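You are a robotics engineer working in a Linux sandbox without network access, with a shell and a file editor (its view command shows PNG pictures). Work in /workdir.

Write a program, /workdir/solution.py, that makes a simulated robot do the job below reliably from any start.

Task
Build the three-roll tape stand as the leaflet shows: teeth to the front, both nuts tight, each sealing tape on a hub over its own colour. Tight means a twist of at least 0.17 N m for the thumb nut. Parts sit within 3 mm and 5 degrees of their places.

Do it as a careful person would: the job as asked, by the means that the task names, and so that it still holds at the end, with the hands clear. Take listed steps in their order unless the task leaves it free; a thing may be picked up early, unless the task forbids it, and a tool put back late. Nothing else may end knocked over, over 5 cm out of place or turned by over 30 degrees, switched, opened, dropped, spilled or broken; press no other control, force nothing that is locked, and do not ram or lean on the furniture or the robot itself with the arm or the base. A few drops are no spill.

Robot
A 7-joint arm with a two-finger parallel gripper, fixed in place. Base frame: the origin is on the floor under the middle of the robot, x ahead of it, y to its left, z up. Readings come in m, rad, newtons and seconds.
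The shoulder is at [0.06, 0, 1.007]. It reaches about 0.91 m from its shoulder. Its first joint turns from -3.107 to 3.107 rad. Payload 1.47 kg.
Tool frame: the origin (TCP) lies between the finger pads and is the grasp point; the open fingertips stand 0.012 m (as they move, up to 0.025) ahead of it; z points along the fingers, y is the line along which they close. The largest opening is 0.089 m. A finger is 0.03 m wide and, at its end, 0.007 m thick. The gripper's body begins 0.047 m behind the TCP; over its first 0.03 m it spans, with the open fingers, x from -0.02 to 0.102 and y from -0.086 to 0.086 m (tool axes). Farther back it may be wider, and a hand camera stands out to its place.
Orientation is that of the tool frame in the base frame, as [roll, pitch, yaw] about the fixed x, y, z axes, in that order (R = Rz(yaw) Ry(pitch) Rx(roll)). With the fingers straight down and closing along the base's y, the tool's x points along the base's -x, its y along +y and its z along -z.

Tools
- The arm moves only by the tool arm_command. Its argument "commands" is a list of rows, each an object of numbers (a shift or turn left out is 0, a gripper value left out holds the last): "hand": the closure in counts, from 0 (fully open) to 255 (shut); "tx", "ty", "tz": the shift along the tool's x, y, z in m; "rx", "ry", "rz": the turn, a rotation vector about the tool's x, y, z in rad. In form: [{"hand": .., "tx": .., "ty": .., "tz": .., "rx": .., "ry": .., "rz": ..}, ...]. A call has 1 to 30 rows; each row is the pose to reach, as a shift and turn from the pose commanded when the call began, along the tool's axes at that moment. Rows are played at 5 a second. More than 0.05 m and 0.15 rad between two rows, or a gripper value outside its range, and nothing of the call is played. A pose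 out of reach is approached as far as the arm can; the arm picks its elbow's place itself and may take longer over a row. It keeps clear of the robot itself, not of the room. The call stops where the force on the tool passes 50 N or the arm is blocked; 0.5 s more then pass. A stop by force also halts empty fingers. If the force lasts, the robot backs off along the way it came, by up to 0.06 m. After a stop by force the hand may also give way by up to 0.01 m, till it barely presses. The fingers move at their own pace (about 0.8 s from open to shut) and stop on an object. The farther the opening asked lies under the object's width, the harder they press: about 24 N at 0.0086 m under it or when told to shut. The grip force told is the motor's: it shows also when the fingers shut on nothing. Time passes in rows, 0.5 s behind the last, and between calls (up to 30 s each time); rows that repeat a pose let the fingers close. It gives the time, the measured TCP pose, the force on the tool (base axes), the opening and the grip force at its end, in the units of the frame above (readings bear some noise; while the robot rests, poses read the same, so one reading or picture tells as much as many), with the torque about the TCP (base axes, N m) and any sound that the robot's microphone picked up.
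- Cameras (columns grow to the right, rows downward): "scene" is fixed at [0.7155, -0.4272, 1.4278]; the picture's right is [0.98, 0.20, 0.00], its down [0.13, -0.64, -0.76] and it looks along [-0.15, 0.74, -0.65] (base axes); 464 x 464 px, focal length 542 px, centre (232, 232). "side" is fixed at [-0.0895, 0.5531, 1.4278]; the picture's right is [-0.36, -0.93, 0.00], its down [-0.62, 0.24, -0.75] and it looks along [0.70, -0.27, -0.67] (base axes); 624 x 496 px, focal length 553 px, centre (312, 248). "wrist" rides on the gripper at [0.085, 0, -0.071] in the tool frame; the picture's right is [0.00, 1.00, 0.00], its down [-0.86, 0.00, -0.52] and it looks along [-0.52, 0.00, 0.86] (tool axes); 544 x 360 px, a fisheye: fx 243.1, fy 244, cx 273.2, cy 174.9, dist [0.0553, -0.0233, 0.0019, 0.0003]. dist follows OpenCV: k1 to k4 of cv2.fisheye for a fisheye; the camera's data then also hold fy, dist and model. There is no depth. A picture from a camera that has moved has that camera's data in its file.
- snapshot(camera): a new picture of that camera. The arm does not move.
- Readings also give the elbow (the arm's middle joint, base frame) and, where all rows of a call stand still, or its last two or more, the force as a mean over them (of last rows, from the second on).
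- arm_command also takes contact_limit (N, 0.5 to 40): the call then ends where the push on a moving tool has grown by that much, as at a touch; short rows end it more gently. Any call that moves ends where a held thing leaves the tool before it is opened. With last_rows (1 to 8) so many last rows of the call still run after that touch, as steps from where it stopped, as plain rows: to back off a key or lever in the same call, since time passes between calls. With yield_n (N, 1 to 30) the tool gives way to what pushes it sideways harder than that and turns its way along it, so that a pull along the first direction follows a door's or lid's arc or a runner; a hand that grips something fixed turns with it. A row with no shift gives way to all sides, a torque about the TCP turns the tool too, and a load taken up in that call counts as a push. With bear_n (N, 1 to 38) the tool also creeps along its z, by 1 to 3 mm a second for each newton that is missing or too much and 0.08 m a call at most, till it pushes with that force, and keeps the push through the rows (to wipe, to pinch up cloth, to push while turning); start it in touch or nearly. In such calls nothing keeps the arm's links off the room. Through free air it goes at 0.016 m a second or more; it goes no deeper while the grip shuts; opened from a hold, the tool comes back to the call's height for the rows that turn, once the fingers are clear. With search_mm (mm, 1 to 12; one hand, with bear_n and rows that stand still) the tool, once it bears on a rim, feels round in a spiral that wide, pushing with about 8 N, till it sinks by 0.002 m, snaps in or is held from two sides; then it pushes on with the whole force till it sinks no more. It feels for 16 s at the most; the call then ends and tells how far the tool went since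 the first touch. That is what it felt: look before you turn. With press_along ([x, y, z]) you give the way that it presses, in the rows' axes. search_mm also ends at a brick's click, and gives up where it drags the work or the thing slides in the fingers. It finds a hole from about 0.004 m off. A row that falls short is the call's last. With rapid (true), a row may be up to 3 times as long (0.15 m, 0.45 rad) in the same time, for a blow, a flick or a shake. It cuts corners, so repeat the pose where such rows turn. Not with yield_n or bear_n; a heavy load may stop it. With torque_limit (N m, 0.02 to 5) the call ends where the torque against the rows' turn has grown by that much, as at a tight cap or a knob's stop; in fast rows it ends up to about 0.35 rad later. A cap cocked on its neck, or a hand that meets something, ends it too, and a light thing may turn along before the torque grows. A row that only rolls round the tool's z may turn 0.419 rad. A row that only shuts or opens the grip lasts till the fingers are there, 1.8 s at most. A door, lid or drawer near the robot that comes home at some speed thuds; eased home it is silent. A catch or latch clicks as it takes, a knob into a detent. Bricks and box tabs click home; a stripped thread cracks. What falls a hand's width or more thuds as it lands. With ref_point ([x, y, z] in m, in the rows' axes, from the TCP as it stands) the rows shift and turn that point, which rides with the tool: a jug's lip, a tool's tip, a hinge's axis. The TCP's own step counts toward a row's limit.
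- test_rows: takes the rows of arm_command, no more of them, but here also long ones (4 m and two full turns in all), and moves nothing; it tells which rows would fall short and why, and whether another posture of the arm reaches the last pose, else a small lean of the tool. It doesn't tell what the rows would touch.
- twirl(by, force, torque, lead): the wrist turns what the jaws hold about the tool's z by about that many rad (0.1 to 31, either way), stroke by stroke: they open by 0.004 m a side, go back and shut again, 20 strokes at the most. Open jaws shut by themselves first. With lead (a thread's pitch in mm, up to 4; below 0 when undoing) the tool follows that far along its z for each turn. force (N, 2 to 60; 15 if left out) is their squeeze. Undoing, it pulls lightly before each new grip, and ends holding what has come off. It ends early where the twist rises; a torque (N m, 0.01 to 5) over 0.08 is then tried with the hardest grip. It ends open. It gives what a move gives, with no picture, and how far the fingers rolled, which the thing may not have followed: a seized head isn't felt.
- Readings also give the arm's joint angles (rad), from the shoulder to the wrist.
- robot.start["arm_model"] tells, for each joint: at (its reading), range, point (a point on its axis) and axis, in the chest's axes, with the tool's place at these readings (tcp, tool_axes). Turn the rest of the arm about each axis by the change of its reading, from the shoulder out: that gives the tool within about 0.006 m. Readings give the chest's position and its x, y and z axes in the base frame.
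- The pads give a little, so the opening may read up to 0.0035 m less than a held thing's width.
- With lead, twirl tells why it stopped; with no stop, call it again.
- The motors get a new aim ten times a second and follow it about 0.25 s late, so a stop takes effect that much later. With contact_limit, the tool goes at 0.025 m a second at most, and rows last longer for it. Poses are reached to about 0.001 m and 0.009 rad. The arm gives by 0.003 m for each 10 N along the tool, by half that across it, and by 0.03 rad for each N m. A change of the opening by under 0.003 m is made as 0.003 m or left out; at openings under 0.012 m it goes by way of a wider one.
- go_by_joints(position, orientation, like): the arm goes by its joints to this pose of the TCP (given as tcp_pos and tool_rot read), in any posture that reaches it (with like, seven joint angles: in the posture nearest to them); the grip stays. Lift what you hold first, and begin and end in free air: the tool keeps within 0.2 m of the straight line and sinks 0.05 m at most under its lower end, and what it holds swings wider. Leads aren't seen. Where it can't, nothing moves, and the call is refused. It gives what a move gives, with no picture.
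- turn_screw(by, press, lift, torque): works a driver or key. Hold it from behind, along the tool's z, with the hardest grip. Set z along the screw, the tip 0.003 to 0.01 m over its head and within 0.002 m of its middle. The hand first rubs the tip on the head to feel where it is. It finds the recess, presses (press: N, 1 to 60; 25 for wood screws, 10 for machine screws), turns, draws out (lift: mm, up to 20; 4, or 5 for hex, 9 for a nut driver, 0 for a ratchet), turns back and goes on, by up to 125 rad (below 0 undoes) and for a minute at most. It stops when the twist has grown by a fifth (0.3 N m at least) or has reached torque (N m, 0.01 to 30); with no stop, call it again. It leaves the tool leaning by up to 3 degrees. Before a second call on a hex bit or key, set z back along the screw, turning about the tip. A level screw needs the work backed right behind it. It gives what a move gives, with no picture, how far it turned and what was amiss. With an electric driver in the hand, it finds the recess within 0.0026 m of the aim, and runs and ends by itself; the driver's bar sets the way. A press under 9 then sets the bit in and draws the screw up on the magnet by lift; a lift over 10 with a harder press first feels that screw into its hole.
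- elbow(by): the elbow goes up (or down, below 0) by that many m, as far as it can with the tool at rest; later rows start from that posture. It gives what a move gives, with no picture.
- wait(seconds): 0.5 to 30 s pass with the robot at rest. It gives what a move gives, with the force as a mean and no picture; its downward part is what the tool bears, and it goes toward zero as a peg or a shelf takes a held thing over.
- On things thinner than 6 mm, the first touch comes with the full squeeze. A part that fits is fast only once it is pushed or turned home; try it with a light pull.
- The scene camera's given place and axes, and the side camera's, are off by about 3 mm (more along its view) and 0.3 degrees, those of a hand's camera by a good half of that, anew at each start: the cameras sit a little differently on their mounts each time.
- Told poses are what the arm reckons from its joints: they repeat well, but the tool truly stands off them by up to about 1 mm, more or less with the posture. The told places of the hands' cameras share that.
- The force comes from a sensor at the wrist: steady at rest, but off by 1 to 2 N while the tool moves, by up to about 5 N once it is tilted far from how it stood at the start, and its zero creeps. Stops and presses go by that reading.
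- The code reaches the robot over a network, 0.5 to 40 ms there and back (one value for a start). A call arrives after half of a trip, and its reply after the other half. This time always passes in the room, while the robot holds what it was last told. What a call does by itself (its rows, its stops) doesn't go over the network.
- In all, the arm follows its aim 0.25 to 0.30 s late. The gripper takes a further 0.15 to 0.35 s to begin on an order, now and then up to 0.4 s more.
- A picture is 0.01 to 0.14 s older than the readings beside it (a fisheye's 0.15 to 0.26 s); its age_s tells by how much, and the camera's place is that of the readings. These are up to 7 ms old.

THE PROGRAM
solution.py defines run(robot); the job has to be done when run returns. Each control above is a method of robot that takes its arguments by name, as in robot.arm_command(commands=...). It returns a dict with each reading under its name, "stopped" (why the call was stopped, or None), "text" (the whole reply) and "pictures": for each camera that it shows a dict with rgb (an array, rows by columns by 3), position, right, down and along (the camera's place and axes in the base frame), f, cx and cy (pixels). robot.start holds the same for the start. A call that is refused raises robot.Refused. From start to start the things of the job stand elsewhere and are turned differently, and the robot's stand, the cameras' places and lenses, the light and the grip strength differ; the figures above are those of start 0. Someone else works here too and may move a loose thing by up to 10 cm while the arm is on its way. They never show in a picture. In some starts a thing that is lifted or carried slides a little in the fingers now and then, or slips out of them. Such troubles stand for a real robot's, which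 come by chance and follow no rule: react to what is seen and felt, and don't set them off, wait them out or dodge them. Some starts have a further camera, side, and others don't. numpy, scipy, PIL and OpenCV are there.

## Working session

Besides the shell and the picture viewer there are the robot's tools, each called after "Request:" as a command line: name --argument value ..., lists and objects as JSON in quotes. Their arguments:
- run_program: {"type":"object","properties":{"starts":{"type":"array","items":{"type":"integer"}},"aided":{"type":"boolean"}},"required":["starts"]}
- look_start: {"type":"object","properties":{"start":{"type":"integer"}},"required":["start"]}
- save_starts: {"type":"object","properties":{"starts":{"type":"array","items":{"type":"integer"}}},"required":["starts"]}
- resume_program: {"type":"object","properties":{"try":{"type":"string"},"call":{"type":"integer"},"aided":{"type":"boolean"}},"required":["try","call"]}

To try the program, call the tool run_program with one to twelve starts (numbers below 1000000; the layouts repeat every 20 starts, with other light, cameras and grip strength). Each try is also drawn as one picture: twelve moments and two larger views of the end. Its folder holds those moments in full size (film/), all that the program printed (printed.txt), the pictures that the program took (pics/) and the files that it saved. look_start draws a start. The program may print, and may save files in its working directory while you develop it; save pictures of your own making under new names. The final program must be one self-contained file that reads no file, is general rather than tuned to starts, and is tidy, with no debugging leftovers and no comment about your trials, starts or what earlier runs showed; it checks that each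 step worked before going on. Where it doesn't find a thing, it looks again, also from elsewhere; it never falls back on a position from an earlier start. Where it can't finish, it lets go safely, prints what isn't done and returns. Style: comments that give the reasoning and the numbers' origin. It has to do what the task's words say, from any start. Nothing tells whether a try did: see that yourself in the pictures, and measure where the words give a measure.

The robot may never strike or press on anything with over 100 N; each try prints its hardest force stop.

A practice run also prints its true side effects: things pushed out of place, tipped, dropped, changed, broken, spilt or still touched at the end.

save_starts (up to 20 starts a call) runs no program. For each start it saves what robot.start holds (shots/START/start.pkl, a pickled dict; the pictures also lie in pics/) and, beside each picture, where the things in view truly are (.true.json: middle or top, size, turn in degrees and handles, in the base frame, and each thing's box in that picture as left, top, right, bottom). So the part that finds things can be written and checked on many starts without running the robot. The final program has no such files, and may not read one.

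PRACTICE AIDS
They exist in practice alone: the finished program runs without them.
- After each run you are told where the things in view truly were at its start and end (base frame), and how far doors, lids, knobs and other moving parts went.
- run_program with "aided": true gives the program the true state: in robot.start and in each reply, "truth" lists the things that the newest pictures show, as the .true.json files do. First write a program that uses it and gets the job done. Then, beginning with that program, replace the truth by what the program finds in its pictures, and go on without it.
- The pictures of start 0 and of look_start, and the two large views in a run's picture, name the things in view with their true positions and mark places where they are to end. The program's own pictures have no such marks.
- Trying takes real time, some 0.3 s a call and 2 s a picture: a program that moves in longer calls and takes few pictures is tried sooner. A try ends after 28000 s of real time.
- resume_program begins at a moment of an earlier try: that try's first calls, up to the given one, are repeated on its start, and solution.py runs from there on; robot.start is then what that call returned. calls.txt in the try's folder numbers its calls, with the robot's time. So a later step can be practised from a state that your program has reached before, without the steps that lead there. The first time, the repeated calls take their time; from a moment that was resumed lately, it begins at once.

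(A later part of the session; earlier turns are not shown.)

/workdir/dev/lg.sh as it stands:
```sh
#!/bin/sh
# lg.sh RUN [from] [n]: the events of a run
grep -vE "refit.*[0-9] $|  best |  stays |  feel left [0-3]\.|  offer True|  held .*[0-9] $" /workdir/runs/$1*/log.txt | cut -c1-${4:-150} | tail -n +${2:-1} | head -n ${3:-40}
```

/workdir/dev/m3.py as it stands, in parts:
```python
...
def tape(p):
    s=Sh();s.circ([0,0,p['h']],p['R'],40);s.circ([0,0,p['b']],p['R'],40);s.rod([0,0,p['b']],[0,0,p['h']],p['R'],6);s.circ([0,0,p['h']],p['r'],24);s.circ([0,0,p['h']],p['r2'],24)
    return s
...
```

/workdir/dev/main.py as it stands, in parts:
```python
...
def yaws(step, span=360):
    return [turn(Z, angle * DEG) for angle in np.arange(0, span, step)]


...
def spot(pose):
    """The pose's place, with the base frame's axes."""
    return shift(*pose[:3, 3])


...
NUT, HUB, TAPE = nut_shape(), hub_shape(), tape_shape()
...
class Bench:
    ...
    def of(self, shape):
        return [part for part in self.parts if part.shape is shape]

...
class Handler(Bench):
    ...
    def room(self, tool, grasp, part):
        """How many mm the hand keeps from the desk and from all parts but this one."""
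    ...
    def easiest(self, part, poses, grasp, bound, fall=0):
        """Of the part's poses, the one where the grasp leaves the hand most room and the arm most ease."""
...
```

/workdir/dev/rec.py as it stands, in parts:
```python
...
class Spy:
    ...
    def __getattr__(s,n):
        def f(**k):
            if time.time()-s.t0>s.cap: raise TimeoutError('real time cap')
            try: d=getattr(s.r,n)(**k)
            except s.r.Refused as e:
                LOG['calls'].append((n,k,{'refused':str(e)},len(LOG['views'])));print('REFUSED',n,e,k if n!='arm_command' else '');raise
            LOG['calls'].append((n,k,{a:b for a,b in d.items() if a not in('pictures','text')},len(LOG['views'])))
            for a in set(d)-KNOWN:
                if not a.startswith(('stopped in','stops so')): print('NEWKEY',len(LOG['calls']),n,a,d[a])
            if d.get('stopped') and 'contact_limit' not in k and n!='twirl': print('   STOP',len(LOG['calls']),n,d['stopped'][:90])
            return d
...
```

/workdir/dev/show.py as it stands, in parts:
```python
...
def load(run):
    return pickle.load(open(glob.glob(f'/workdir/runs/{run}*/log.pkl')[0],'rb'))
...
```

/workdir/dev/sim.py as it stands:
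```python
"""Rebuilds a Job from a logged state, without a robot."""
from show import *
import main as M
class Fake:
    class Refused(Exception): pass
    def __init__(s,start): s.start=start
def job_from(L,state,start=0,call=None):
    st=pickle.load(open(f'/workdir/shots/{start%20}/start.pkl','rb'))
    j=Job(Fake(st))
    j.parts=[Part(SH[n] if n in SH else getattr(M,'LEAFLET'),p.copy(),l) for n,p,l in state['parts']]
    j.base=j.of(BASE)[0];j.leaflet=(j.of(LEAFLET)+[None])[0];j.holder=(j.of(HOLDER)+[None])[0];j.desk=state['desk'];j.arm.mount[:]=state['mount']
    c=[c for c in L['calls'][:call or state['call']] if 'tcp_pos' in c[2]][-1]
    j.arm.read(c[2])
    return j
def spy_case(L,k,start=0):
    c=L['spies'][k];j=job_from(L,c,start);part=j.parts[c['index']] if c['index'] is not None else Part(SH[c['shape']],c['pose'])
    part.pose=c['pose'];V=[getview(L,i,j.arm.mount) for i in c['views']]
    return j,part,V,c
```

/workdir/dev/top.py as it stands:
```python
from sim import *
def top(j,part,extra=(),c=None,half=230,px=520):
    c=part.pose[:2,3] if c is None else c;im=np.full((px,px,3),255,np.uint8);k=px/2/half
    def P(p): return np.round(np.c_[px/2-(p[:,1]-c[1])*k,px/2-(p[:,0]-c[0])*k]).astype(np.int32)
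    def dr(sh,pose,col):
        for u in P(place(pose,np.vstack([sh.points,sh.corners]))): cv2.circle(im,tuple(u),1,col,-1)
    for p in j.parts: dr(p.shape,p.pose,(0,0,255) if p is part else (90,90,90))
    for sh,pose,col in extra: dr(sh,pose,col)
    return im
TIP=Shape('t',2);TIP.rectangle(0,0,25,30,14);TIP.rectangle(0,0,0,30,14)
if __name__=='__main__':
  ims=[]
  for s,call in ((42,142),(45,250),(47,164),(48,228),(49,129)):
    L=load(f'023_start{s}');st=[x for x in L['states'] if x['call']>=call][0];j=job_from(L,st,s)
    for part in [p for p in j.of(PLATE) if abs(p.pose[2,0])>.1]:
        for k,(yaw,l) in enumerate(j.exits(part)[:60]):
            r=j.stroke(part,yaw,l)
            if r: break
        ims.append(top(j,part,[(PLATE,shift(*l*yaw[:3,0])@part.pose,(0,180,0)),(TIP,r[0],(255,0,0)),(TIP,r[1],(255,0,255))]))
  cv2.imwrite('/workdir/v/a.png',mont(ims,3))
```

View /workdir/v/a.png

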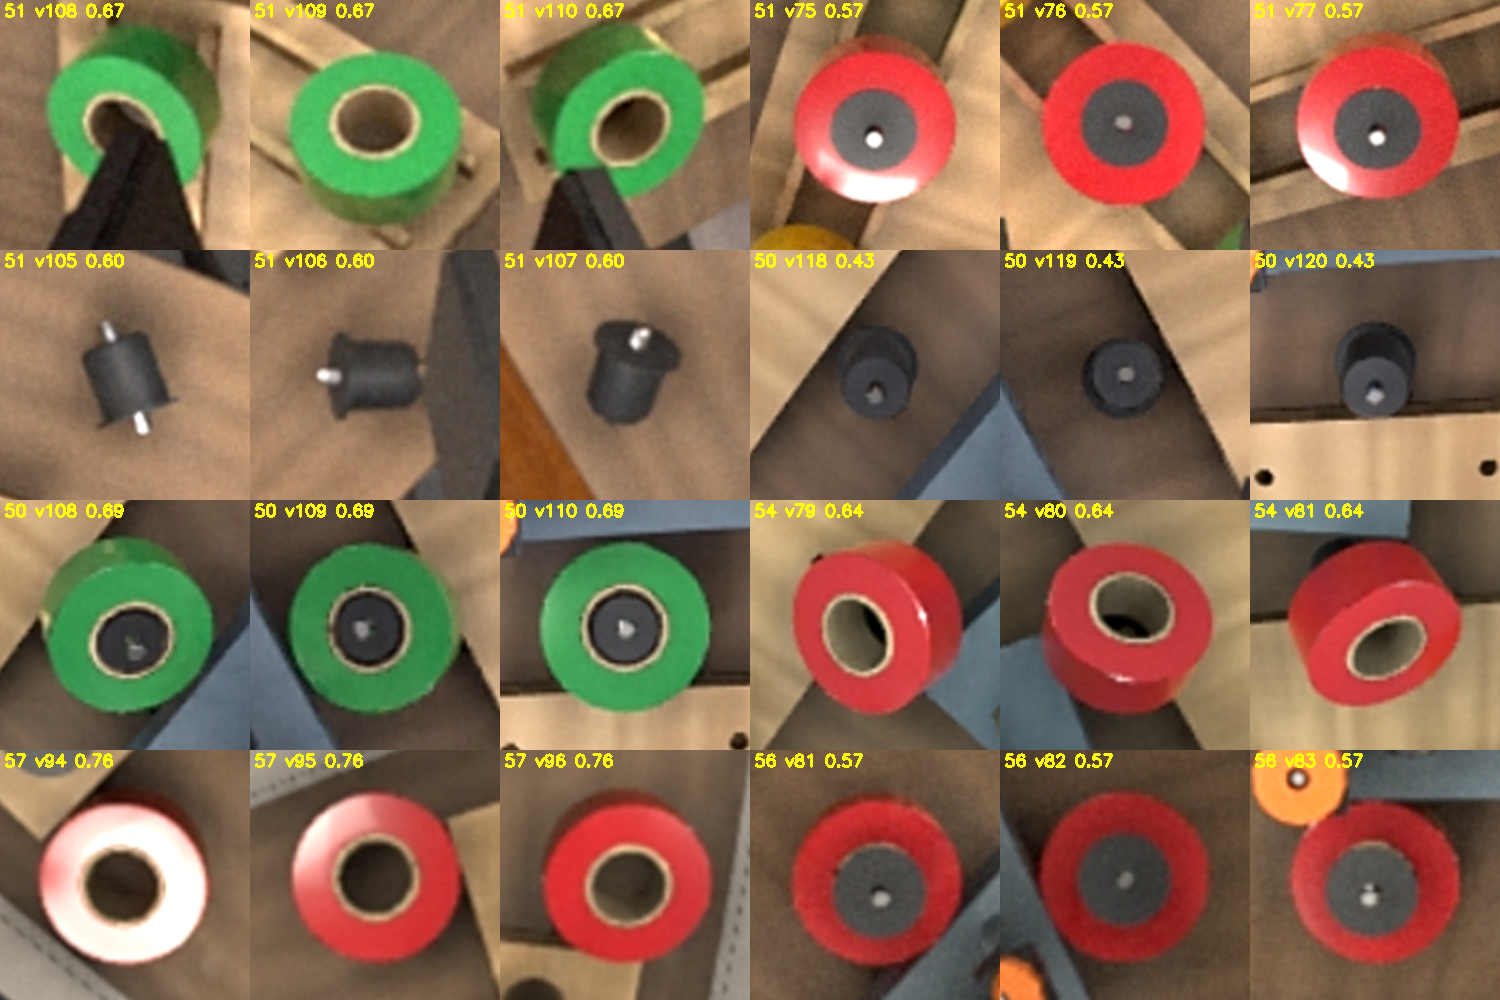

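```bash
cd /workdir/dev && sh lg.sh 029_start50 1 3000 130 | awk '/v120/{f=1} f' | grep -vE "None|ADVANCE|GONE" | head -24; echo; sh lg.sh 029_start51 1 3000 130 | awk '/v113/{f=1} f' | grep -vE "None|ADVANCE|GONE" | head -12;  sh lg.sh 029_start57 1 3000 130 | awk '/v96/{f=1} f' | grep -vE "None|ADVANCE|GONE" | head -24;  sh lg.sh 029_start55 1 3000 130 | awk '/v140/{f=1} f' | grep -vE "None|ADVANCE|GONE" | head -14
```

```text
[765 v120 837s] spy 10 r 160 roll hub [533. 190. 750.] up [-0.0, -0.0, -1.0] 0.43 err [ 1.  0. -0.] tilt 180
[772 v120 847s] RAKE roll hub True [533. 190. 750.] [ 4. 19.  0.]
[788 v123 860s] spy 11 r 160 roll hub [538. 209. 748.] up [-0.45, -0.0, -0.89] 0.54 err [ 1. -0. -1.] tilt 155
[788 v123 866s] choose roll hub ('cost 0.6 w24 lean -34/38 room -1.0', [403.0, 133.0, 744.0], [-1.0, 0.0, 0.1])
[833 v130 900s] choose roll hub ('cost 0.7 w31 lean 23/23 room 9.3', [403.0, 133.0, 744.0], [-1.0, 0.0, 0.1])
[874 v137 930s] choose roll hub ('cost 0.7 w31 lean 23/23 room 9.6', [403.0, 133.0, 744.0], [-1.0, 0.0, 0.1])
[916 v144 958s] choose roll hub ('cost 0.7 w31 lean 23/23 room 9.5', [403.0, 133.0, 744.0], [-1.0, 0.0, 0.1])
[957 v151 989s] choose roll hub ('cost 0.7 w31 lean 23/23 room 9.5', [403.0, 133.0, 744.0], [-1.0, 0.0, 0.1])
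[999 v158 1016s] choose roll hub ('cost 0.7 w31 lean 23/23 room 9.4', [403.0, 133.0, 744.0], [-1.0, 0.0, 0.1])
[1041 v165 1040s] choose roll hub ('cost 0.7 w31 lean 23/23 room 9.4', [403.0, 133.0, 744.0], [-1.0, 0.0, 0.1])
[1082 v172 1071s] choose roll hub ('cost 0.7 w31 lean 23/23 room 9.6', [403.0, 133.0, 744.0], [-1.0, 0.0, 0.1])
[1124 v179 1100s] choose roll hub ('cost 0.7 w31 lean 23/23 room 9.9', [403.0, 133.0, 744.0], [-1.0, 0.0, 0.1])
[1166 v186 1125s] choose roll hub ('cost 0.7 w31 lean 23/23 room 9.5', [403.0, 133.0, 744.0], [-1.0, 0.0, 0.1])
[1207 v193 1154s] choose roll hub ('cost 0.7 w31 lean 23/23 room 9.6', [403.0, 133.0, 744.0], [-1.0, 0.0, 0.1])
[1249 v200 1181s] choose roll hub ('cost 0.7 w31 lean 23/23 room 9.6', [403.0, 133.0, 744.0], [-1.0, 0.0, 0.1])
[1291 v207 1209s] choose roll hub ('cost 0.7 w31 lean 23/23 room 9.4', [403.0, 133.0, 744.0], [-1.0, 0.0, 0.1])
[1333 v214 1239s] choose roll hub ('cost 0.7 w31 lean 23/23 room 9.5', [403.0, 133.0, 744.0], [-1.0, 0.0, 0.1])
[1374 v221 1269s] choose roll hub ('cost 0.7 w31 lean 23/23 room 9.5', [403.0, 133.0, 744.0], [-1.0, 0.0, 0.1])
[1416 v228 1297s] choose roll hub ('cost 0.7 w31 lean 23/23 room 9.5', [403.0, 133.0, 744.0], [-1.0, 0.0, 0.1])
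[1459 v235 1327s] choose roll hub ('cost 0.7 w31 lean 23/23 room 9.5', [403.0, 133.0, 744.0], [-1.0, 0.0, 0.1])
[1501 v242 1358s] choose roll hub ('cost 0.7 w31 lean 23/23 room 9.4', [403.0, 134.0, 744.0], [-1.0, 0.0, 0.1])
[1542 v249 1386s] choose roll hub ('cost 0.7 w31 lean 23/23 room 9.4', [403.0, 133.0, 744.0], [-1.0, 0.0, 0.1])
[1584 v256 1416s] choose roll hub ('cost 0.7 w31 lean 23/23 room 9.5', [403.0, 133.0, 744.0], [-1.0, 0.0, 0.1])
[1626 v263 1443s] choose roll hub ('cost 0.7 w31 lean 23/23 room 9.3', [403.0, 133.0, 744.0], [-1.0, 0.0, 0.1])

[718 v113 762s] spy 9 r 100 roll hub [ 381. -437.  764.] up [-0.0, 0.0, 1.0] 0.57 err [  87. -108.   21.] tilt 81
[719 v113 770s] choose tape on its hub ('cost 0.0 w58 lean 60/-30 room 2.6', [464.0, -173.0, 789.0], [-1.0, 0.0, 0.0])
NEWKEY 738 arm_command heard thud
[740 v116 780s] DROP tape on its hub f 0.46 [ 420. -308.  883.]
Trying again: dropped on purpose
[758 v119 800s] spy 10 r 160 sealing tape [ 363. -352.  755.] up [-0.0, -0.0, 1.0] 0.69 err [-0. -1. -1.] tilt 180
[772 v122 813s] spy 11 r 100 sealing tape [ 363. -351.  755.] up [-0.0, -0.0, 1.0] 0.76 err [ 0. -0. -1.] tilt 180
[772 v122 813s] tape is sealing tape [ 363. -351.  755.] [-0. -0.  1.]
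[773 v122 834s] choose sealing tape ('cost 0.3 w58 lean -30/-30 room 2.3', [381.0, -436.0, 766.0], [0.0, 0.0, -1.0])
[815 v129 856s] tape is sealing tape [ 381. -436.  766.] [ 0.  0. -1.]
[830 v132 870s] spy 12 r 160 roll hub [ 293. -329.  742.] up [-0.99, -0.0, 0.14] 0.62 err [-1. -0. -1.] tilt 81
[844 v135 882s] spy 13 r 100 roll hub [ 381. -437.  765.] up [-0.0, 0.0, 1.0] 0.65 err [  87. -108.   22.] tilt 81
[641 v96 696s] spy 7 r 100 sealing tape [709. 272. 741.] up [-0.0, -0.0, 1.0] 0.76 err [-0.  1. -1.] tilt 0
[641 v96 696s] tape is sealing tape [709. 272. 741.] [-0. -0.  1.]
NEWKEY 642 wait hardest press of base, trunk or arm so far 57 N
[642 v96 702s] choose sealing tape ('cost 0.7 w58 lean -15/-15 room 2.4', [704.0, 99.0, 766.0], [0.0, 0.0, 1.0])
NEWKEY 643 go_by_joints hardest press of base, trunk or arm so far 57 N
NEWKEY 644 arm_command hardest press of base, trunk or arm so far 57 N
NEWKEY 645 wait hardest press of base, trunk or arm so far 57 N
NEWKEY 647 arm_command hardest press of base, trunk or arm so far 57 N
NEWKEY 648 wait hardest press of base, trunk or arm so far 57 N
NEWKEY 650 arm_command hardest press of base, trunk or arm so far 57 N
NEWKEY 651 arm_command hardest press of base, trunk or arm so far 57 N
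NEWKEY 652 arm_command hardest press of base, trunk or arm so far 57 N
NEWKEY 653 arm_command hardest press of base, trunk or arm so far 57 N
NEWKEY 654 wait hardest press of base, trunk or arm so far 57 N
NEWKEY 656 wait hardest press of base, trunk or arm so far 57 N
NEWKEY 657 go_by_joints hardest press of base, trunk or arm so far 57 N
NEWKEY 658 arm_command hardest press of base, trunk or arm so far 57 N
NEWKEY 659 wait hardest press of base, trunk or arm so far 57 N
NEWKEY 661 wait hardest press of base, trunk or arm so far 57 N
NEWKEY 662 arm_command hardest press of base, trunk or arm so far 57 N
NEWKEY 663 arm_command hardest press of base, trunk or arm so far 57 N
NEWKEY 664 arm_command hardest press of base, trunk or arm so far 57 N
NEWKEY 665 arm_command hardest press of base, trunk or arm so far 57 N
NEWKEY 666 arm_command hardest press of base, trunk or arm so far 57 N
[904 v140 868s] spy 14 r 100 sealing tape [688. 330. 748.] up [-0.26, -0.0, 0.97] 0.42 err [-0. -0. -1.] tilt 165
[904 v140 868s] tape is sealing tape [688. 330. 748.] [-0.3 -0.   1. ]
[905 v140 883s] choose sealing tape ('cost 0.3 w58 lean 15/30 room 8.9', [674.0, 138.0, 766.0], [0.0, 0.0, 1.0])
[948 v147 904s] tape is sealing tape [674. 138. 766.] [0. 0. 1.]
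[963 v150 920s] spy 15 r 160 roll hub [687. 324. 748.] up [-0.0, -0.0, -1.0] 0.50 err [ 0. -0. -2.] tilt 180
[970 v150 955s] RAKE roll hub True [687. 324. 748.] [-39.  -5.   0.]
[987 v153 973s] spy 16 r 160 roll hub [646. 319. 748.] up [-0.45, -0.0, -0.89] 0.53 err [ 0. -0. -1.] tilt 155
[987 v153 993s] choose roll hub ('cost 0.7 w24 lean -21/53 room 2.1', [377.0, 272.0, 743.0], [-1.0, 0.0, 0.1])
[1011 v157 1007s]   feel left 4.5 calls 2 [ 0.   0.2 -0.2]
[1031 v160 1020s] spy 17 r 160 roll hub [380. 274. 743.] up [-0.99, 0.0, 0.14] 0.55 err [ 1. -0. -0.] tilt 81
[1031 v160 1021s] choose roll hub ('cost 1.0 w31 lean -22/60 room 2.3', [674.0, 138.0, 765.0], [0.0, 0.0, 1.0])
[1059 v165 1035s]   feel left 13.6 calls 2 [-0.1  0.1  0.1]
[1065 v166 1040s] choose tape on its hub ('cost 0.6 w58 lean 60/-30 room 1.6', [499.0, 320.0, 789.0], [-1.0, 0.0, 0.0])
[1075 v168 1044s]   feel left 8.8 calls 2 [ 0.3  0.3 -0.5]
```

```bash
cd /workdir/dev && sed -i "s/if not a.startswith(('stopped in','stops so')): print/if not a.startswith(('stopped in','stops so')) and SEEN.get(a)!=d[a]: SEEN.update({a:d[a]} if 'hardest' in a else {});print/; s/^KNOWN=/SEEN={}\nKNOWN=/" rec.py; cat > t21.py <<'EOF'
from sim import *
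from top import top
L=load('029_start50');st=[x for x in L['states'] if x['call']>=870][0];j=job_from(L,st,50);hub=j.of(HUB)[0];tape=j.of(TAPE)[0];tape.pose=spot(tape.pose);print(hub.pose,tape.pose[:3,3])
for g in j.handling[HUB].fitting:
    S=[hub.pose@a for a in HUB.symmetries];R=[(round(np.degrees(np.arcsin((p@g.pose)[2,0]))),round((p@g.pose)[2,1],2),round(j.room(p@g.pose,g,hub),1)) for p in S if (p@g.pose)[2,2]<-.37 and abs((p@g.pose)[2,1])<.3]
    print(round(np.degrees(np.arcsin(g.pose[2,0]))),'%.1f'%g.cost,np.array(R).tolist(),j.easiest(hub,S,g,30)[1],j.easiest(hub,[tape.pose@y for y in yaws(20)],g,30,17)[1])
cv2.imwrite('/workdir/v/a.png',top(j,hub,half=300))
EOF
python t21.py
```

```text
[[ -0.07  -0.87  -0.5  403.5 ]
 [  0.12  -0.5    0.86 133.3 ]
 [ -0.99   0.     0.14 743.8 ]
 [  0.     0.     0.     1.  ]] [537.07   9.31 767.31]
30 0.0 [[-52.0, 0.0, -33.2], [-49.0, -0.26, -42.5], [-49.0, 0.26, -42.5]] 30 0.3247214093071924
30 0.6 [[-52.0, 0.0, -32.5], [-49.0, -0.26, -41.8], [-49.0, 0.26, -41.8]] 30 0.14211218977397183
45 0.5 [[-37.0, 0.0, -3.7], [-35.0, -0.26, -10.5], [-35.0, 0.26, -10.5]] 30 0.46445557910531593
45 1.1 [[-37.0, 0.0, -3.0], [-35.0, -0.26, -9.8], [-35.0, 0.26, -9.8]] 30 0.26968351724822426
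60 1.0 [[-22.0, 0.0, -10.8], [-21.0, -0.26, -4.2], [-21.0, 0.26, -4.2]] 30 0.6064410809407202
60 1.6 [[-22.0, 0.0, -10.8], [-21.0, -0.26, -3.5], [-21.0, 0.26, -3.5]] 30 0.4183679950393447
-30 2.0 [[49.0, -0.26, -15.8], [52.0, -0.0, -9.1], [49.0, 0.26, -15.8]] 30 0.28834595407419006
-30 2.6 [[49.0, -0.26, -15.1], [52.0, -0.0, -8.4], [49.0, 0.26, -15.1]] 30 0.10906270200899963
```

```bash
cd /workdir && wc -l src/*.py && cat src/a_head.py src/b_shapes.py
```

```text
   97 src/a_head.py
  339 src/b_shapes.py
  313 src/c_vision.py
  205 src/d_arm.py
  310 src/e_job.py
   66 src/f_grasps.py
  555 src/g_job.py
 1885 total
"""Builds the three-roll tape stand: plates, guide rod, tear bar, nuts, rolls on hubs.

The program keeps a model of where every part is and always does the leaflet's first missing
step. A part that was moved, slipped or did not go home is searched for and taken up again
from wherever it lies. Parts are found with the wrist camera by matching edge models, since
sunlight can bleach their colours.

Lengths are in mm throughout; only class Arm speaks metres. A pose is a 4 x 4 matrix, in the
robot's base frame unless it is said to be in a part's.
"""
import functools
import itertools
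from collections import namedtuple

import cv2
import numpy as np
from scipy.spatial import ConvexHull
from scipy.spatial.transform import Rotation

X, Y, Z = np.eye(3)
DEG = np.pi / 180
SAME = np.eye(4)


class Trouble(Exception):
    """A step did not work out."""


# ---------------------------------------------------------------- poses

def shift(x=0.0, y=0.0, z=0.0):
    pose = np.eye(4)
    pose[:3, 3] = x, y, z
    return pose


def turn(axis, angle):
    pose = np.eye(4)
    pose[:3, :3] = cv2.Rodrigues(np.asarray(axis, float) * angle)[0]
    return pose


def yaws(step, span=360):
    return [turn(Z, angle * DEG) for angle in np.arange(0, span, step)]


def frame(origin, axes):
    pose = shift(*origin)
    pose[:3, :3] = Rotation.from_matrix(np.transpose(axes)).as_matrix()
    return pose


def nudge(step):
    """The pose for a shift and a rotation vector, six numbers in all."""
    return shift(*step[:3]) @ turn(step[3:], 1.0)


def gap(a, b):
    """Shift and rotation vector from pose a to pose b, along a's axes."""
    rel = inv(a) @ b
    return np.r_[rel[:3, 3], Rotation.from_matrix(rel[:3, :3]).as_rotvec()]


def inv(pose):
    return np.linalg.inv(pose)


def place(pose, points):
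    return np.asarray(points, float) @ pose[:3, :3].T + pose[:3, 3]


def spot(pose):
    """The pose's place, with the base frame's axes."""
    return shift(*pose[:3, 3])


def heading(pose):
    return np.arctan2(pose[1, 0], pose[0, 0])


def apart(a, b):
    """Level distance between two poses."""
    return np.linalg.norm(a[:2, 3] - b[:2, 3])


def backed(tool, distance):
    """The tool so far back up the steepest way that slides the pads along what is between them."""
    return shift(*distance * unit(Z - tool[2, 1] * tool[:3, 1])) @ tool


def unit(v):
    return v / (np.linalg.norm(v, axis=-1, keepdims=True) + 1e-12)


DOWN = turn(X, np.pi)  # fingers straight down, the camera's side toward +x
ABOUT = turn(Z, np.pi)
TIPPED, ROLLED = turn(Y, np.pi / 2), turn(X, np.pi / 2)


# ---------------------------------------------------------------- models of the parts

class Shape:
    """A part as sampled edges, to match in pictures, and convex solids, which hide and collide."""

    def __init__(self, name, step=4.0, round_=False, flips=(), lookalikes=(), lies=(SAME,)):
        self.name, self.step = name, step
        self.round = round_            # alike all round its z axis
        self.flips = [SAME, *flips]    # further turns that leave it as it is
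        self.lookalikes = [SAME, *lookalikes]  # turns that change only its details
        self.lies = lies               # the ways it comes to lie on a level top
        self.points, self.tangents, self.corners = np.zeros((3, 0, 3))
        self.barrels, self.solids = [], []

    def line(self, a, b):
        a, b = np.array(a, float), np.array(b, float)
        n = max(1, round(np.linalg.norm(b - a) / self.step))
        self.points = np.vstack([self.points, a + np.outer((np.arange(n) + 0.5) / n, b - a)])
        self.tangents = np.vstack([self.tangents, np.tile(unit(b - a), (n, 1))])

    def path(self, corners):
        for a, b in zip(corners, corners[1:]):
            self.line(a, b)

    def rectangle(self, x, y, z, wide, deep):
        self.path([(x + i * wide / 2, y + j * deep / 2, z)
                   for i, j in ((1, 1), (1, -1), (-1, -1), (-1, 1), (1, 1))])

    @staticmethod
    def spokes(axis, n):
        u = unit(np.cross(axis, np.eye(3)[abs(axis).argmin()]))
        angles = np.arange(n) * 2 * np.pi / n
        return np.outer(np.cos(angles), u) + np.outer(np.sin(angles), np.cross(axis, u))

    def ring(self, centre, radius):
        spokes = self.spokes(Z, max(10, round(2 * np.pi * radius / self.step)))
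        self.points = np.vstack([self.points, centre + radius * spokes])
        self.tangents = np.vstack([self.tangents, np.cross(Z, spokes)])

    def solid(self, corners):
        self.corners = np.vstack([self.corners, corners])
        self.solids.append(np.unique(ConvexHull(corners).equations.round(6), axis=0))

    def block(self, xs, ys, zs):
        self.solid(list(itertools.product(xs, ys, zs)))

    def board(self, x, y, top, wide, deep):
        """A block that stands on the desk, with its upper edges."""
        self.rectangle(x, y, top, wide, deep)
        self.block((x - wide / 2, x + wide / 2), (y - deep / 2, y + deep / 2), (0, top))

    def barrel(self, a, b, radius, outlined=True):
        a, b = np.array(a, float), np.array(b, float)
        rim = radius * self.spokes(unit(b - a), 16)
        self.solid(np.vstack([a + rim, b + rim]))
        if outlined:
            self.barrels.append((a, b, radius, max(1, round(np.linalg.norm(b - a) / self.step))))

    def add(self, other, pose=SAME):
        self.points = np.vstack([self.points, place(pose, other.points)])
        self.tangents = np.vstack([self.tangents, other.tangents @ pose[:3, :3].T])
        self.corners = np.vstack([self.corners, place(pose, other.corners)])
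        self.solids += [planes @ inv(pose) for planes in other.solids]
        self.barrels += [(place(pose, a), place(pose, b), *rest) for a, b, *rest in other.barrels]
        return self

    def radius(self):
        return np.linalg.norm(self.corners, axis=1).max()

    def symmetries(self):
        return [spin @ flip for flip in self.flips for spin in (yaws(15) if self.round else [SAME])]

    def span(self, pose):
        """The heights of its lowest and highest points."""
        heights = place(pose, self.corners)[:, 2]
        return heights.min(), heights.max()

    def offset(self, a, b):
        """The shift from pose a to pose b, and the angle between them as far as it makes a difference."""
        turns = [(inv(a) @ b @ flip)[:3, :3] for flip in self.flips]
        cosine = max(turned[2, 2] if self.round else (turned.trace() - 1) / 2 for turned in turns)
        return b[:3, 3] - a[:3, 3], np.arccos(np.clip(cosine, -1, 1))

    def hides(self, eye, points):
        """Which points a solid hides from the eye. Solids shrink by 0.3 mm to spare their own edges."""
        hidden = np.zeros(len(points), bool)
        for planes in self.solids:
            room = -(planes[:, :3] @ eye + planes[:, 3] + 0.3)
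            rate = (points - eye) @ planes[:, :3].T
            cross = room / np.where(rate == 0, 1e-9, rate)
            enter = np.where(rate < 0, cross, 0).max(1).clip(0)
            hidden |= enter < np.where(rate >= 0, cross, 1).min(1).clip(max=1)
        return hidden

    def clearance(self, points):
        """About how far the nearest of the points stays outside the solids."""
        return min((points @ planes[:, :3].T + planes[:, 3]).max(1).min() for planes in self.solids)

    def outline(self, eye):
        """Points and tangents of the edges and barrel contours that the eye sees."""
        points, tangents = [self.points], [self.tangents]
        for a, b, radius, n in self.barrels:
            along = unit(b - a)
            out = eye - a - along * ((eye - a) @ along)
            lean = radius / max(np.linalg.norm(out), radius)
            for side in (-1, 1) if lean < 1 else ():
                rim = lean * unit(out) + side * np.sqrt(1 - lean ** 2) * np.cross(along, unit(out))
                points.append(a + radius * rim + np.outer((np.arange(n) + 0.5) / n, b - a))
                tangents.append(np.tile(along, (n, 1)))
        points, tangents = np.vstack(points), np.vstack(tangents)
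        seen = ~self.hides(eye, points)
        return points[seen], tangents[seen]


def separation(shape, pose, other, other_pose):
    """About how far two things are apart; below zero where they overlap."""
    rel = inv(pose) @ other_pose
    coarse = np.linalg.norm(rel[:3, 3]) - shape.radius - other.radius
    if coarse > 40:
        return coarse
    return min(shape.clearance(place(rel, np.vstack([other.points, other.corners]))),
               other.clearance(place(inv(rel), np.vstack([shape.points, shape.corners]))))


# Sizes were measured on the kit. The base's axes: x to the right, y to the back, z up from the desk.
DESK = 730.0  # a first guess for the search; the look at the base measures it
BASE_TOP, SLOT_FLOOR, POST_TOP, STUD_TOP = 24.0, 14.0, 58.0, 79.0
SLOTS = (-63.0, -21.0, 21.0, 63.0)
BAYS = (-42.0, 0.0, 42.0)
STUD_X, STUD_Y = 88.0, -50.0
ROD_Y, ROD_Z = -22.0, SLOT_FLOOR + 38.0      # the rod's axis in the plates' front notches
AXLE_Y, AXLE_Z = 24.0, SLOT_FLOOR + 45.5     # a hub's axis in their rear notches


def base_shape():
    s = Shape("base", 5.0, lookalikes=[ABOUT])
    s.board(0, 0, BASE_TOP, 208, 144)
    for x in SLOTS:
        s.rectangle(x, 0, BASE_TOP, 13, 121.3)
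    s.step = 3.0
    for x in BAYS:
        s.rectangle(x, AXLE_Y, BASE_TOP, 24, 30)  # the colour patches
    for x in (-STUD_X, STUD_X):
        s.barrel((x, STUD_Y, BASE_TOP), (x, STUD_Y, POST_TOP), 8)
        s.ring((x, STUD_Y, POST_TOP), 8)
        s.barrel((x, STUD_Y, POST_TOP), (x, STUD_Y, STUD_TOP), 3, outlined=False)
    return s


def plate_shape():
    """Origin in the middle of the lower edge, axes as the base's once the plate stands in it."""
    s = Shape("cheek plate", 3.0, lookalikes=[ABOUT], lies=[SAME, TIPPED, inv(TIPPED)])
    front = [(-60, 44), (-29, 44), (-26.4, 40), (-26.4, 34)]
    middle = [(-17.6, 34), (-17.6, 41), (0, 56), (18, 56), (20.5, 52), (20.5, 42.5)]
    rear = [(27.5, 42.5), (27.5, 52), (30, 56), (48, 56), (60, 40)]
    profile = [(-60, 0)] + front + middle + rear + [(60, 0)]
    for x in (-6, 6):
        s.path([(x, y, z) for y, z in profile + profile[:1]])
    for y, z in profile:
        s.line((-6, y, z), (6, y, z))
    for piece in (front, middle, rear, [(-60, 34), (60, 34)], [(20, 42.5), (28, 42.5)]):
        s.solid([(x, y, h) for x in (-6, 6) for y, z in piece for h in (0, z)])
    return s


def rod_shape():
    """Origin in the middle, z along it. The 8 mm shaft mirrors the room and looks a little thinner."""
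    s = Shape("guide rod", 2.0, round_=True, flips=[DOWN], lies=[TIPPED])
    for side in (-1, 1):
        s.barrel(side * 71 * Z, side * 85 * Z, 7)
        s.ring(side * 71 * Z, 7)
        s.ring(side * 85 * Z, 7)
    s.step = 6.0
    for z in range(-71, 70, 24):  # in pieces, so that collision tests meet corners all along it
        s.barrel(z * Z, min(z + 24, 71) * Z, 3.8)
    return s


def bar_shape():
    """Origin in the middle of the underside, x along it, the toothed blade along the -y edge."""
    s = Shape("tear bar", 4.0, lookalikes=[ABOUT],
              lies=[SAME, ROLLED, inv(ROLLED), turn(X, -163 * DEG)])
    s.line((-100, 10, 8), (100, 10, 8))
    s.barrel((-72, -9.1, 14.3), (72, -9.1, 14.3), 1.2)  # the teeth shine as a ridge
    s.rectangle(0, 0, 0, 200, 20)
    s.step = 2.0
    for side in (-1, 1):
        s.path([(side * 73, -10, 8), (side * 100, -10, 8), (side * 100, 10, 8)])
        for z in (0.4, 7.9):
            s.ring((side * STUD_X, 0, z), 3.2)
    s.block((-100, 100), (-10, 10), (0.2, 8))
    s.block((-72, 72), (-10, -8.5), (0.2, 13.5))
    return s


def nut_shape():
    """Origin in the middle. The knurled wheel stands on a narrow boss."""
    s = Shape("thumb nut", 2.0, round_=True, lookalikes=[shift(z=4) @ DOWN], lies=[SAME, TIPPED, DOWN])
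    s.barrel(-3 * Z, 7 * Z, 11.5)
    s.barrel(-7 * Z, -3 * Z, 6, outlined=False)
    for z, radius in ((7, 11.5), (7, 3), (-3, 11.5), (-7, 3)):
        s.ring(z * Z, radius)
    return s


def hub_shape():
    """Origin in the middle of the barrel, z toward the flange. Loose, it lies on two of its rims."""
    s = Shape("roll hub", 2.0, round_=True, lies=[turn(Y, tilt * DEG) for tilt in (0, 82, 42, 153, 180)])
    s.ring(13.5 * Z, 15.5)
    s.barrel(12 * Z, 13.5 * Z, 15.5, outlined=False)
    s.barrel(-12 * Z, 12 * Z, 12)
    s.ring(-12 * Z, 12)
    s.barrel(-20 * Z, 20 * Z, 3, outlined=False)
    return s


def tape_shape(name="sealing tape", cored=True):
    """Origin in the middle."""
    s = Shape(name, 3.0, round_=True, flips=cored * [DOWN], lies=[SAME, TIPPED])
    s.barrel(-12 * Z, 12 * Z, 29)
    for side in (-1, 1):
        s.ring(side * 12 * Z, 29)
        if cored or side < 0:
            s.ring(side * 12 * Z, 12.8)
    return s


def roll_shape(proud=0):
    return tape_shape("tape on its hub", cored=False).add(HUB, shift(z=proud))


def rack_shape():
    s = Shape("plate rack")
    s.board(0, 0, 14, 144, 140)
    for x in (-54, -18, 18, 54):
        s.rectangle(x, 0, 14, 14, 122)
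    return s


def cradle_shape():
    s = Shape("rest of rod and bar")
    s.board(0, 0, 4, 220, 100)
    for x in (-54, 54):
        s.board(x, 0, 16, 7, 100)
        s.block((x - 3.5, x + 3.5), (18, 38), (16, 21))
    return s


def holder_shape():
    s = Shape("roll holder")
    s.board(0, 0, 14, 140, 256)
    for x in (8.5, 48.5):
        s.board(x, 0, 25, 6, 246)
    for y in (-90, 0, 90):
        s.ring((-46, y, 14), 3.7)
    return s


def leaflet_shape():
    """An A3 board that leans back; origin under the middle of its lower edge, y to the back."""
    s = Shape("leaflet", 8.0)
    face = Shape("face", 8.0)
    face.rectangle(0, 148.5, 0, 420, 297)
    face.rectangle(152, 62, 0, 92, 61)  # the dark picture "from above"
    for a, b in (((-200, 137), (200, 137)), *(((x, 8), (x, 265)) for x in (-100, 0, 100))):
        face.line((*a, 0), (*b, 0))
    s.add(face, shift(z=5.5) @ turn(X, 60 * DEG))
    s.solid([(x, y, z) for x in (-210, 210) for y, z in ((0, 0), (0, 5.5), (148.5, 262.5), (160, 0))])
    return s


BASE, PLATE, ROD, BAR = base_shape(), plate_shape(), rod_shape(), bar_shape()
NUT, HUB, TAPE = nut_shape(), hub_shape(), tape_shape()
ROLL = roll_shape()
RACK, CRADLE, HOLDER, LEAFLET = rack_shape(), cradle_shape(), holder_shape(), leaflet_shape()
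STANDING = (BASE, RACK, CRADLE, HOLDER, LEAFLET)  # these are never tipped over
RAIL_PLACES = [shift(28.5, y, 37) for y in (-90, 0, 90)]

# The kit's holders, and where each has room for which part.
STATIONS = (
    (RACK, [(PLATE, shift(x, 0, 6)) for x in (-54, -18, 18, 54)]),
    (CRADLE, [(ROD, shift(0, 28, 20) @ TIPPED), (BAR, shift(0, -22, 16))]),
    (HOLDER, [(TAPE, pose) for pose in RAIL_PLACES] + [(HUB, shift(-46, y, 26)) for y in (-90, 0, 90)]),
)


# ---------------------------------------------------------------- models of the hand

def tip_reach(width):
    """How far the fingertips stand ahead of the TCP: they swing on links 55 mm long (12 to 25 mm)."""
    return np.sqrt(55 ** 2 - (width / 2 - 9) ** 2) - 29.4


def pads_shape(width):
    """The edges of the two finger pads that face the wrist camera, in the tool frame."""
    s = Shape("pads", 1.5)
    tip, half = tip_reach(width) - 2.2, 14.6
    for side in (-1, 1):
        inner = side * (width / 2 + 0.1)
        s.line((-half, inner, tip - 32), (-half, inner, tip - 3))
        s.line((-half + 3, inner, tip), (half - 3, inner, tip))
    return s


@functools.lru_cache(maxsize=None)
def fingers_shape(width, opening, margin=0.0):
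    """What pads, brackets and links sweep between two openings, and a margin round the pads."""
    s = Shape("fingers")
    tip, inner, outer = tip_reach(width), width / 2, opening / 2
    for side in (-1, 1):
        s.block((-15 - margin, 15 + margin), (side * (inner - margin / 2), side * (outer + 7 + margin)),
                (tip - 42, tip + margin / 3))
        s.block((-12, 12), (side * inner, side * (outer + 15)), (tip - 50, tip - 13))
        links = ((inner, tip - 38), (outer + 19, tip - 38), (outer + 45, tip - 62), (0, -70), (70, -70))
        s.solid([(x, side * y, z) for x in (-18, 18) for y, z in links])
    return s


def body_shape():
    """The gripper's body with its camera, the box on its other side, and the wrist behind them."""
    s = Shape("body", 6.0)
    s.block((-20, 102), (-45, 45), (-77, -47))
    s.rectangle(41, 0, -47, 122, 90)
    s.block((-55, -20), (-18, 18), (-116, -80))
    s.rectangle(-37.5, 0, -80, 35, 36)
    s.barrel(-77 * Z, -250 * Z, 42, outlined=False)
    return s


BODY = body_shape()


@functools.lru_cache(maxsize=None)
def hand_shape(width, opening):
    return Shape("hand").add(fingers_shape(width, opening)).add(BODY)
```

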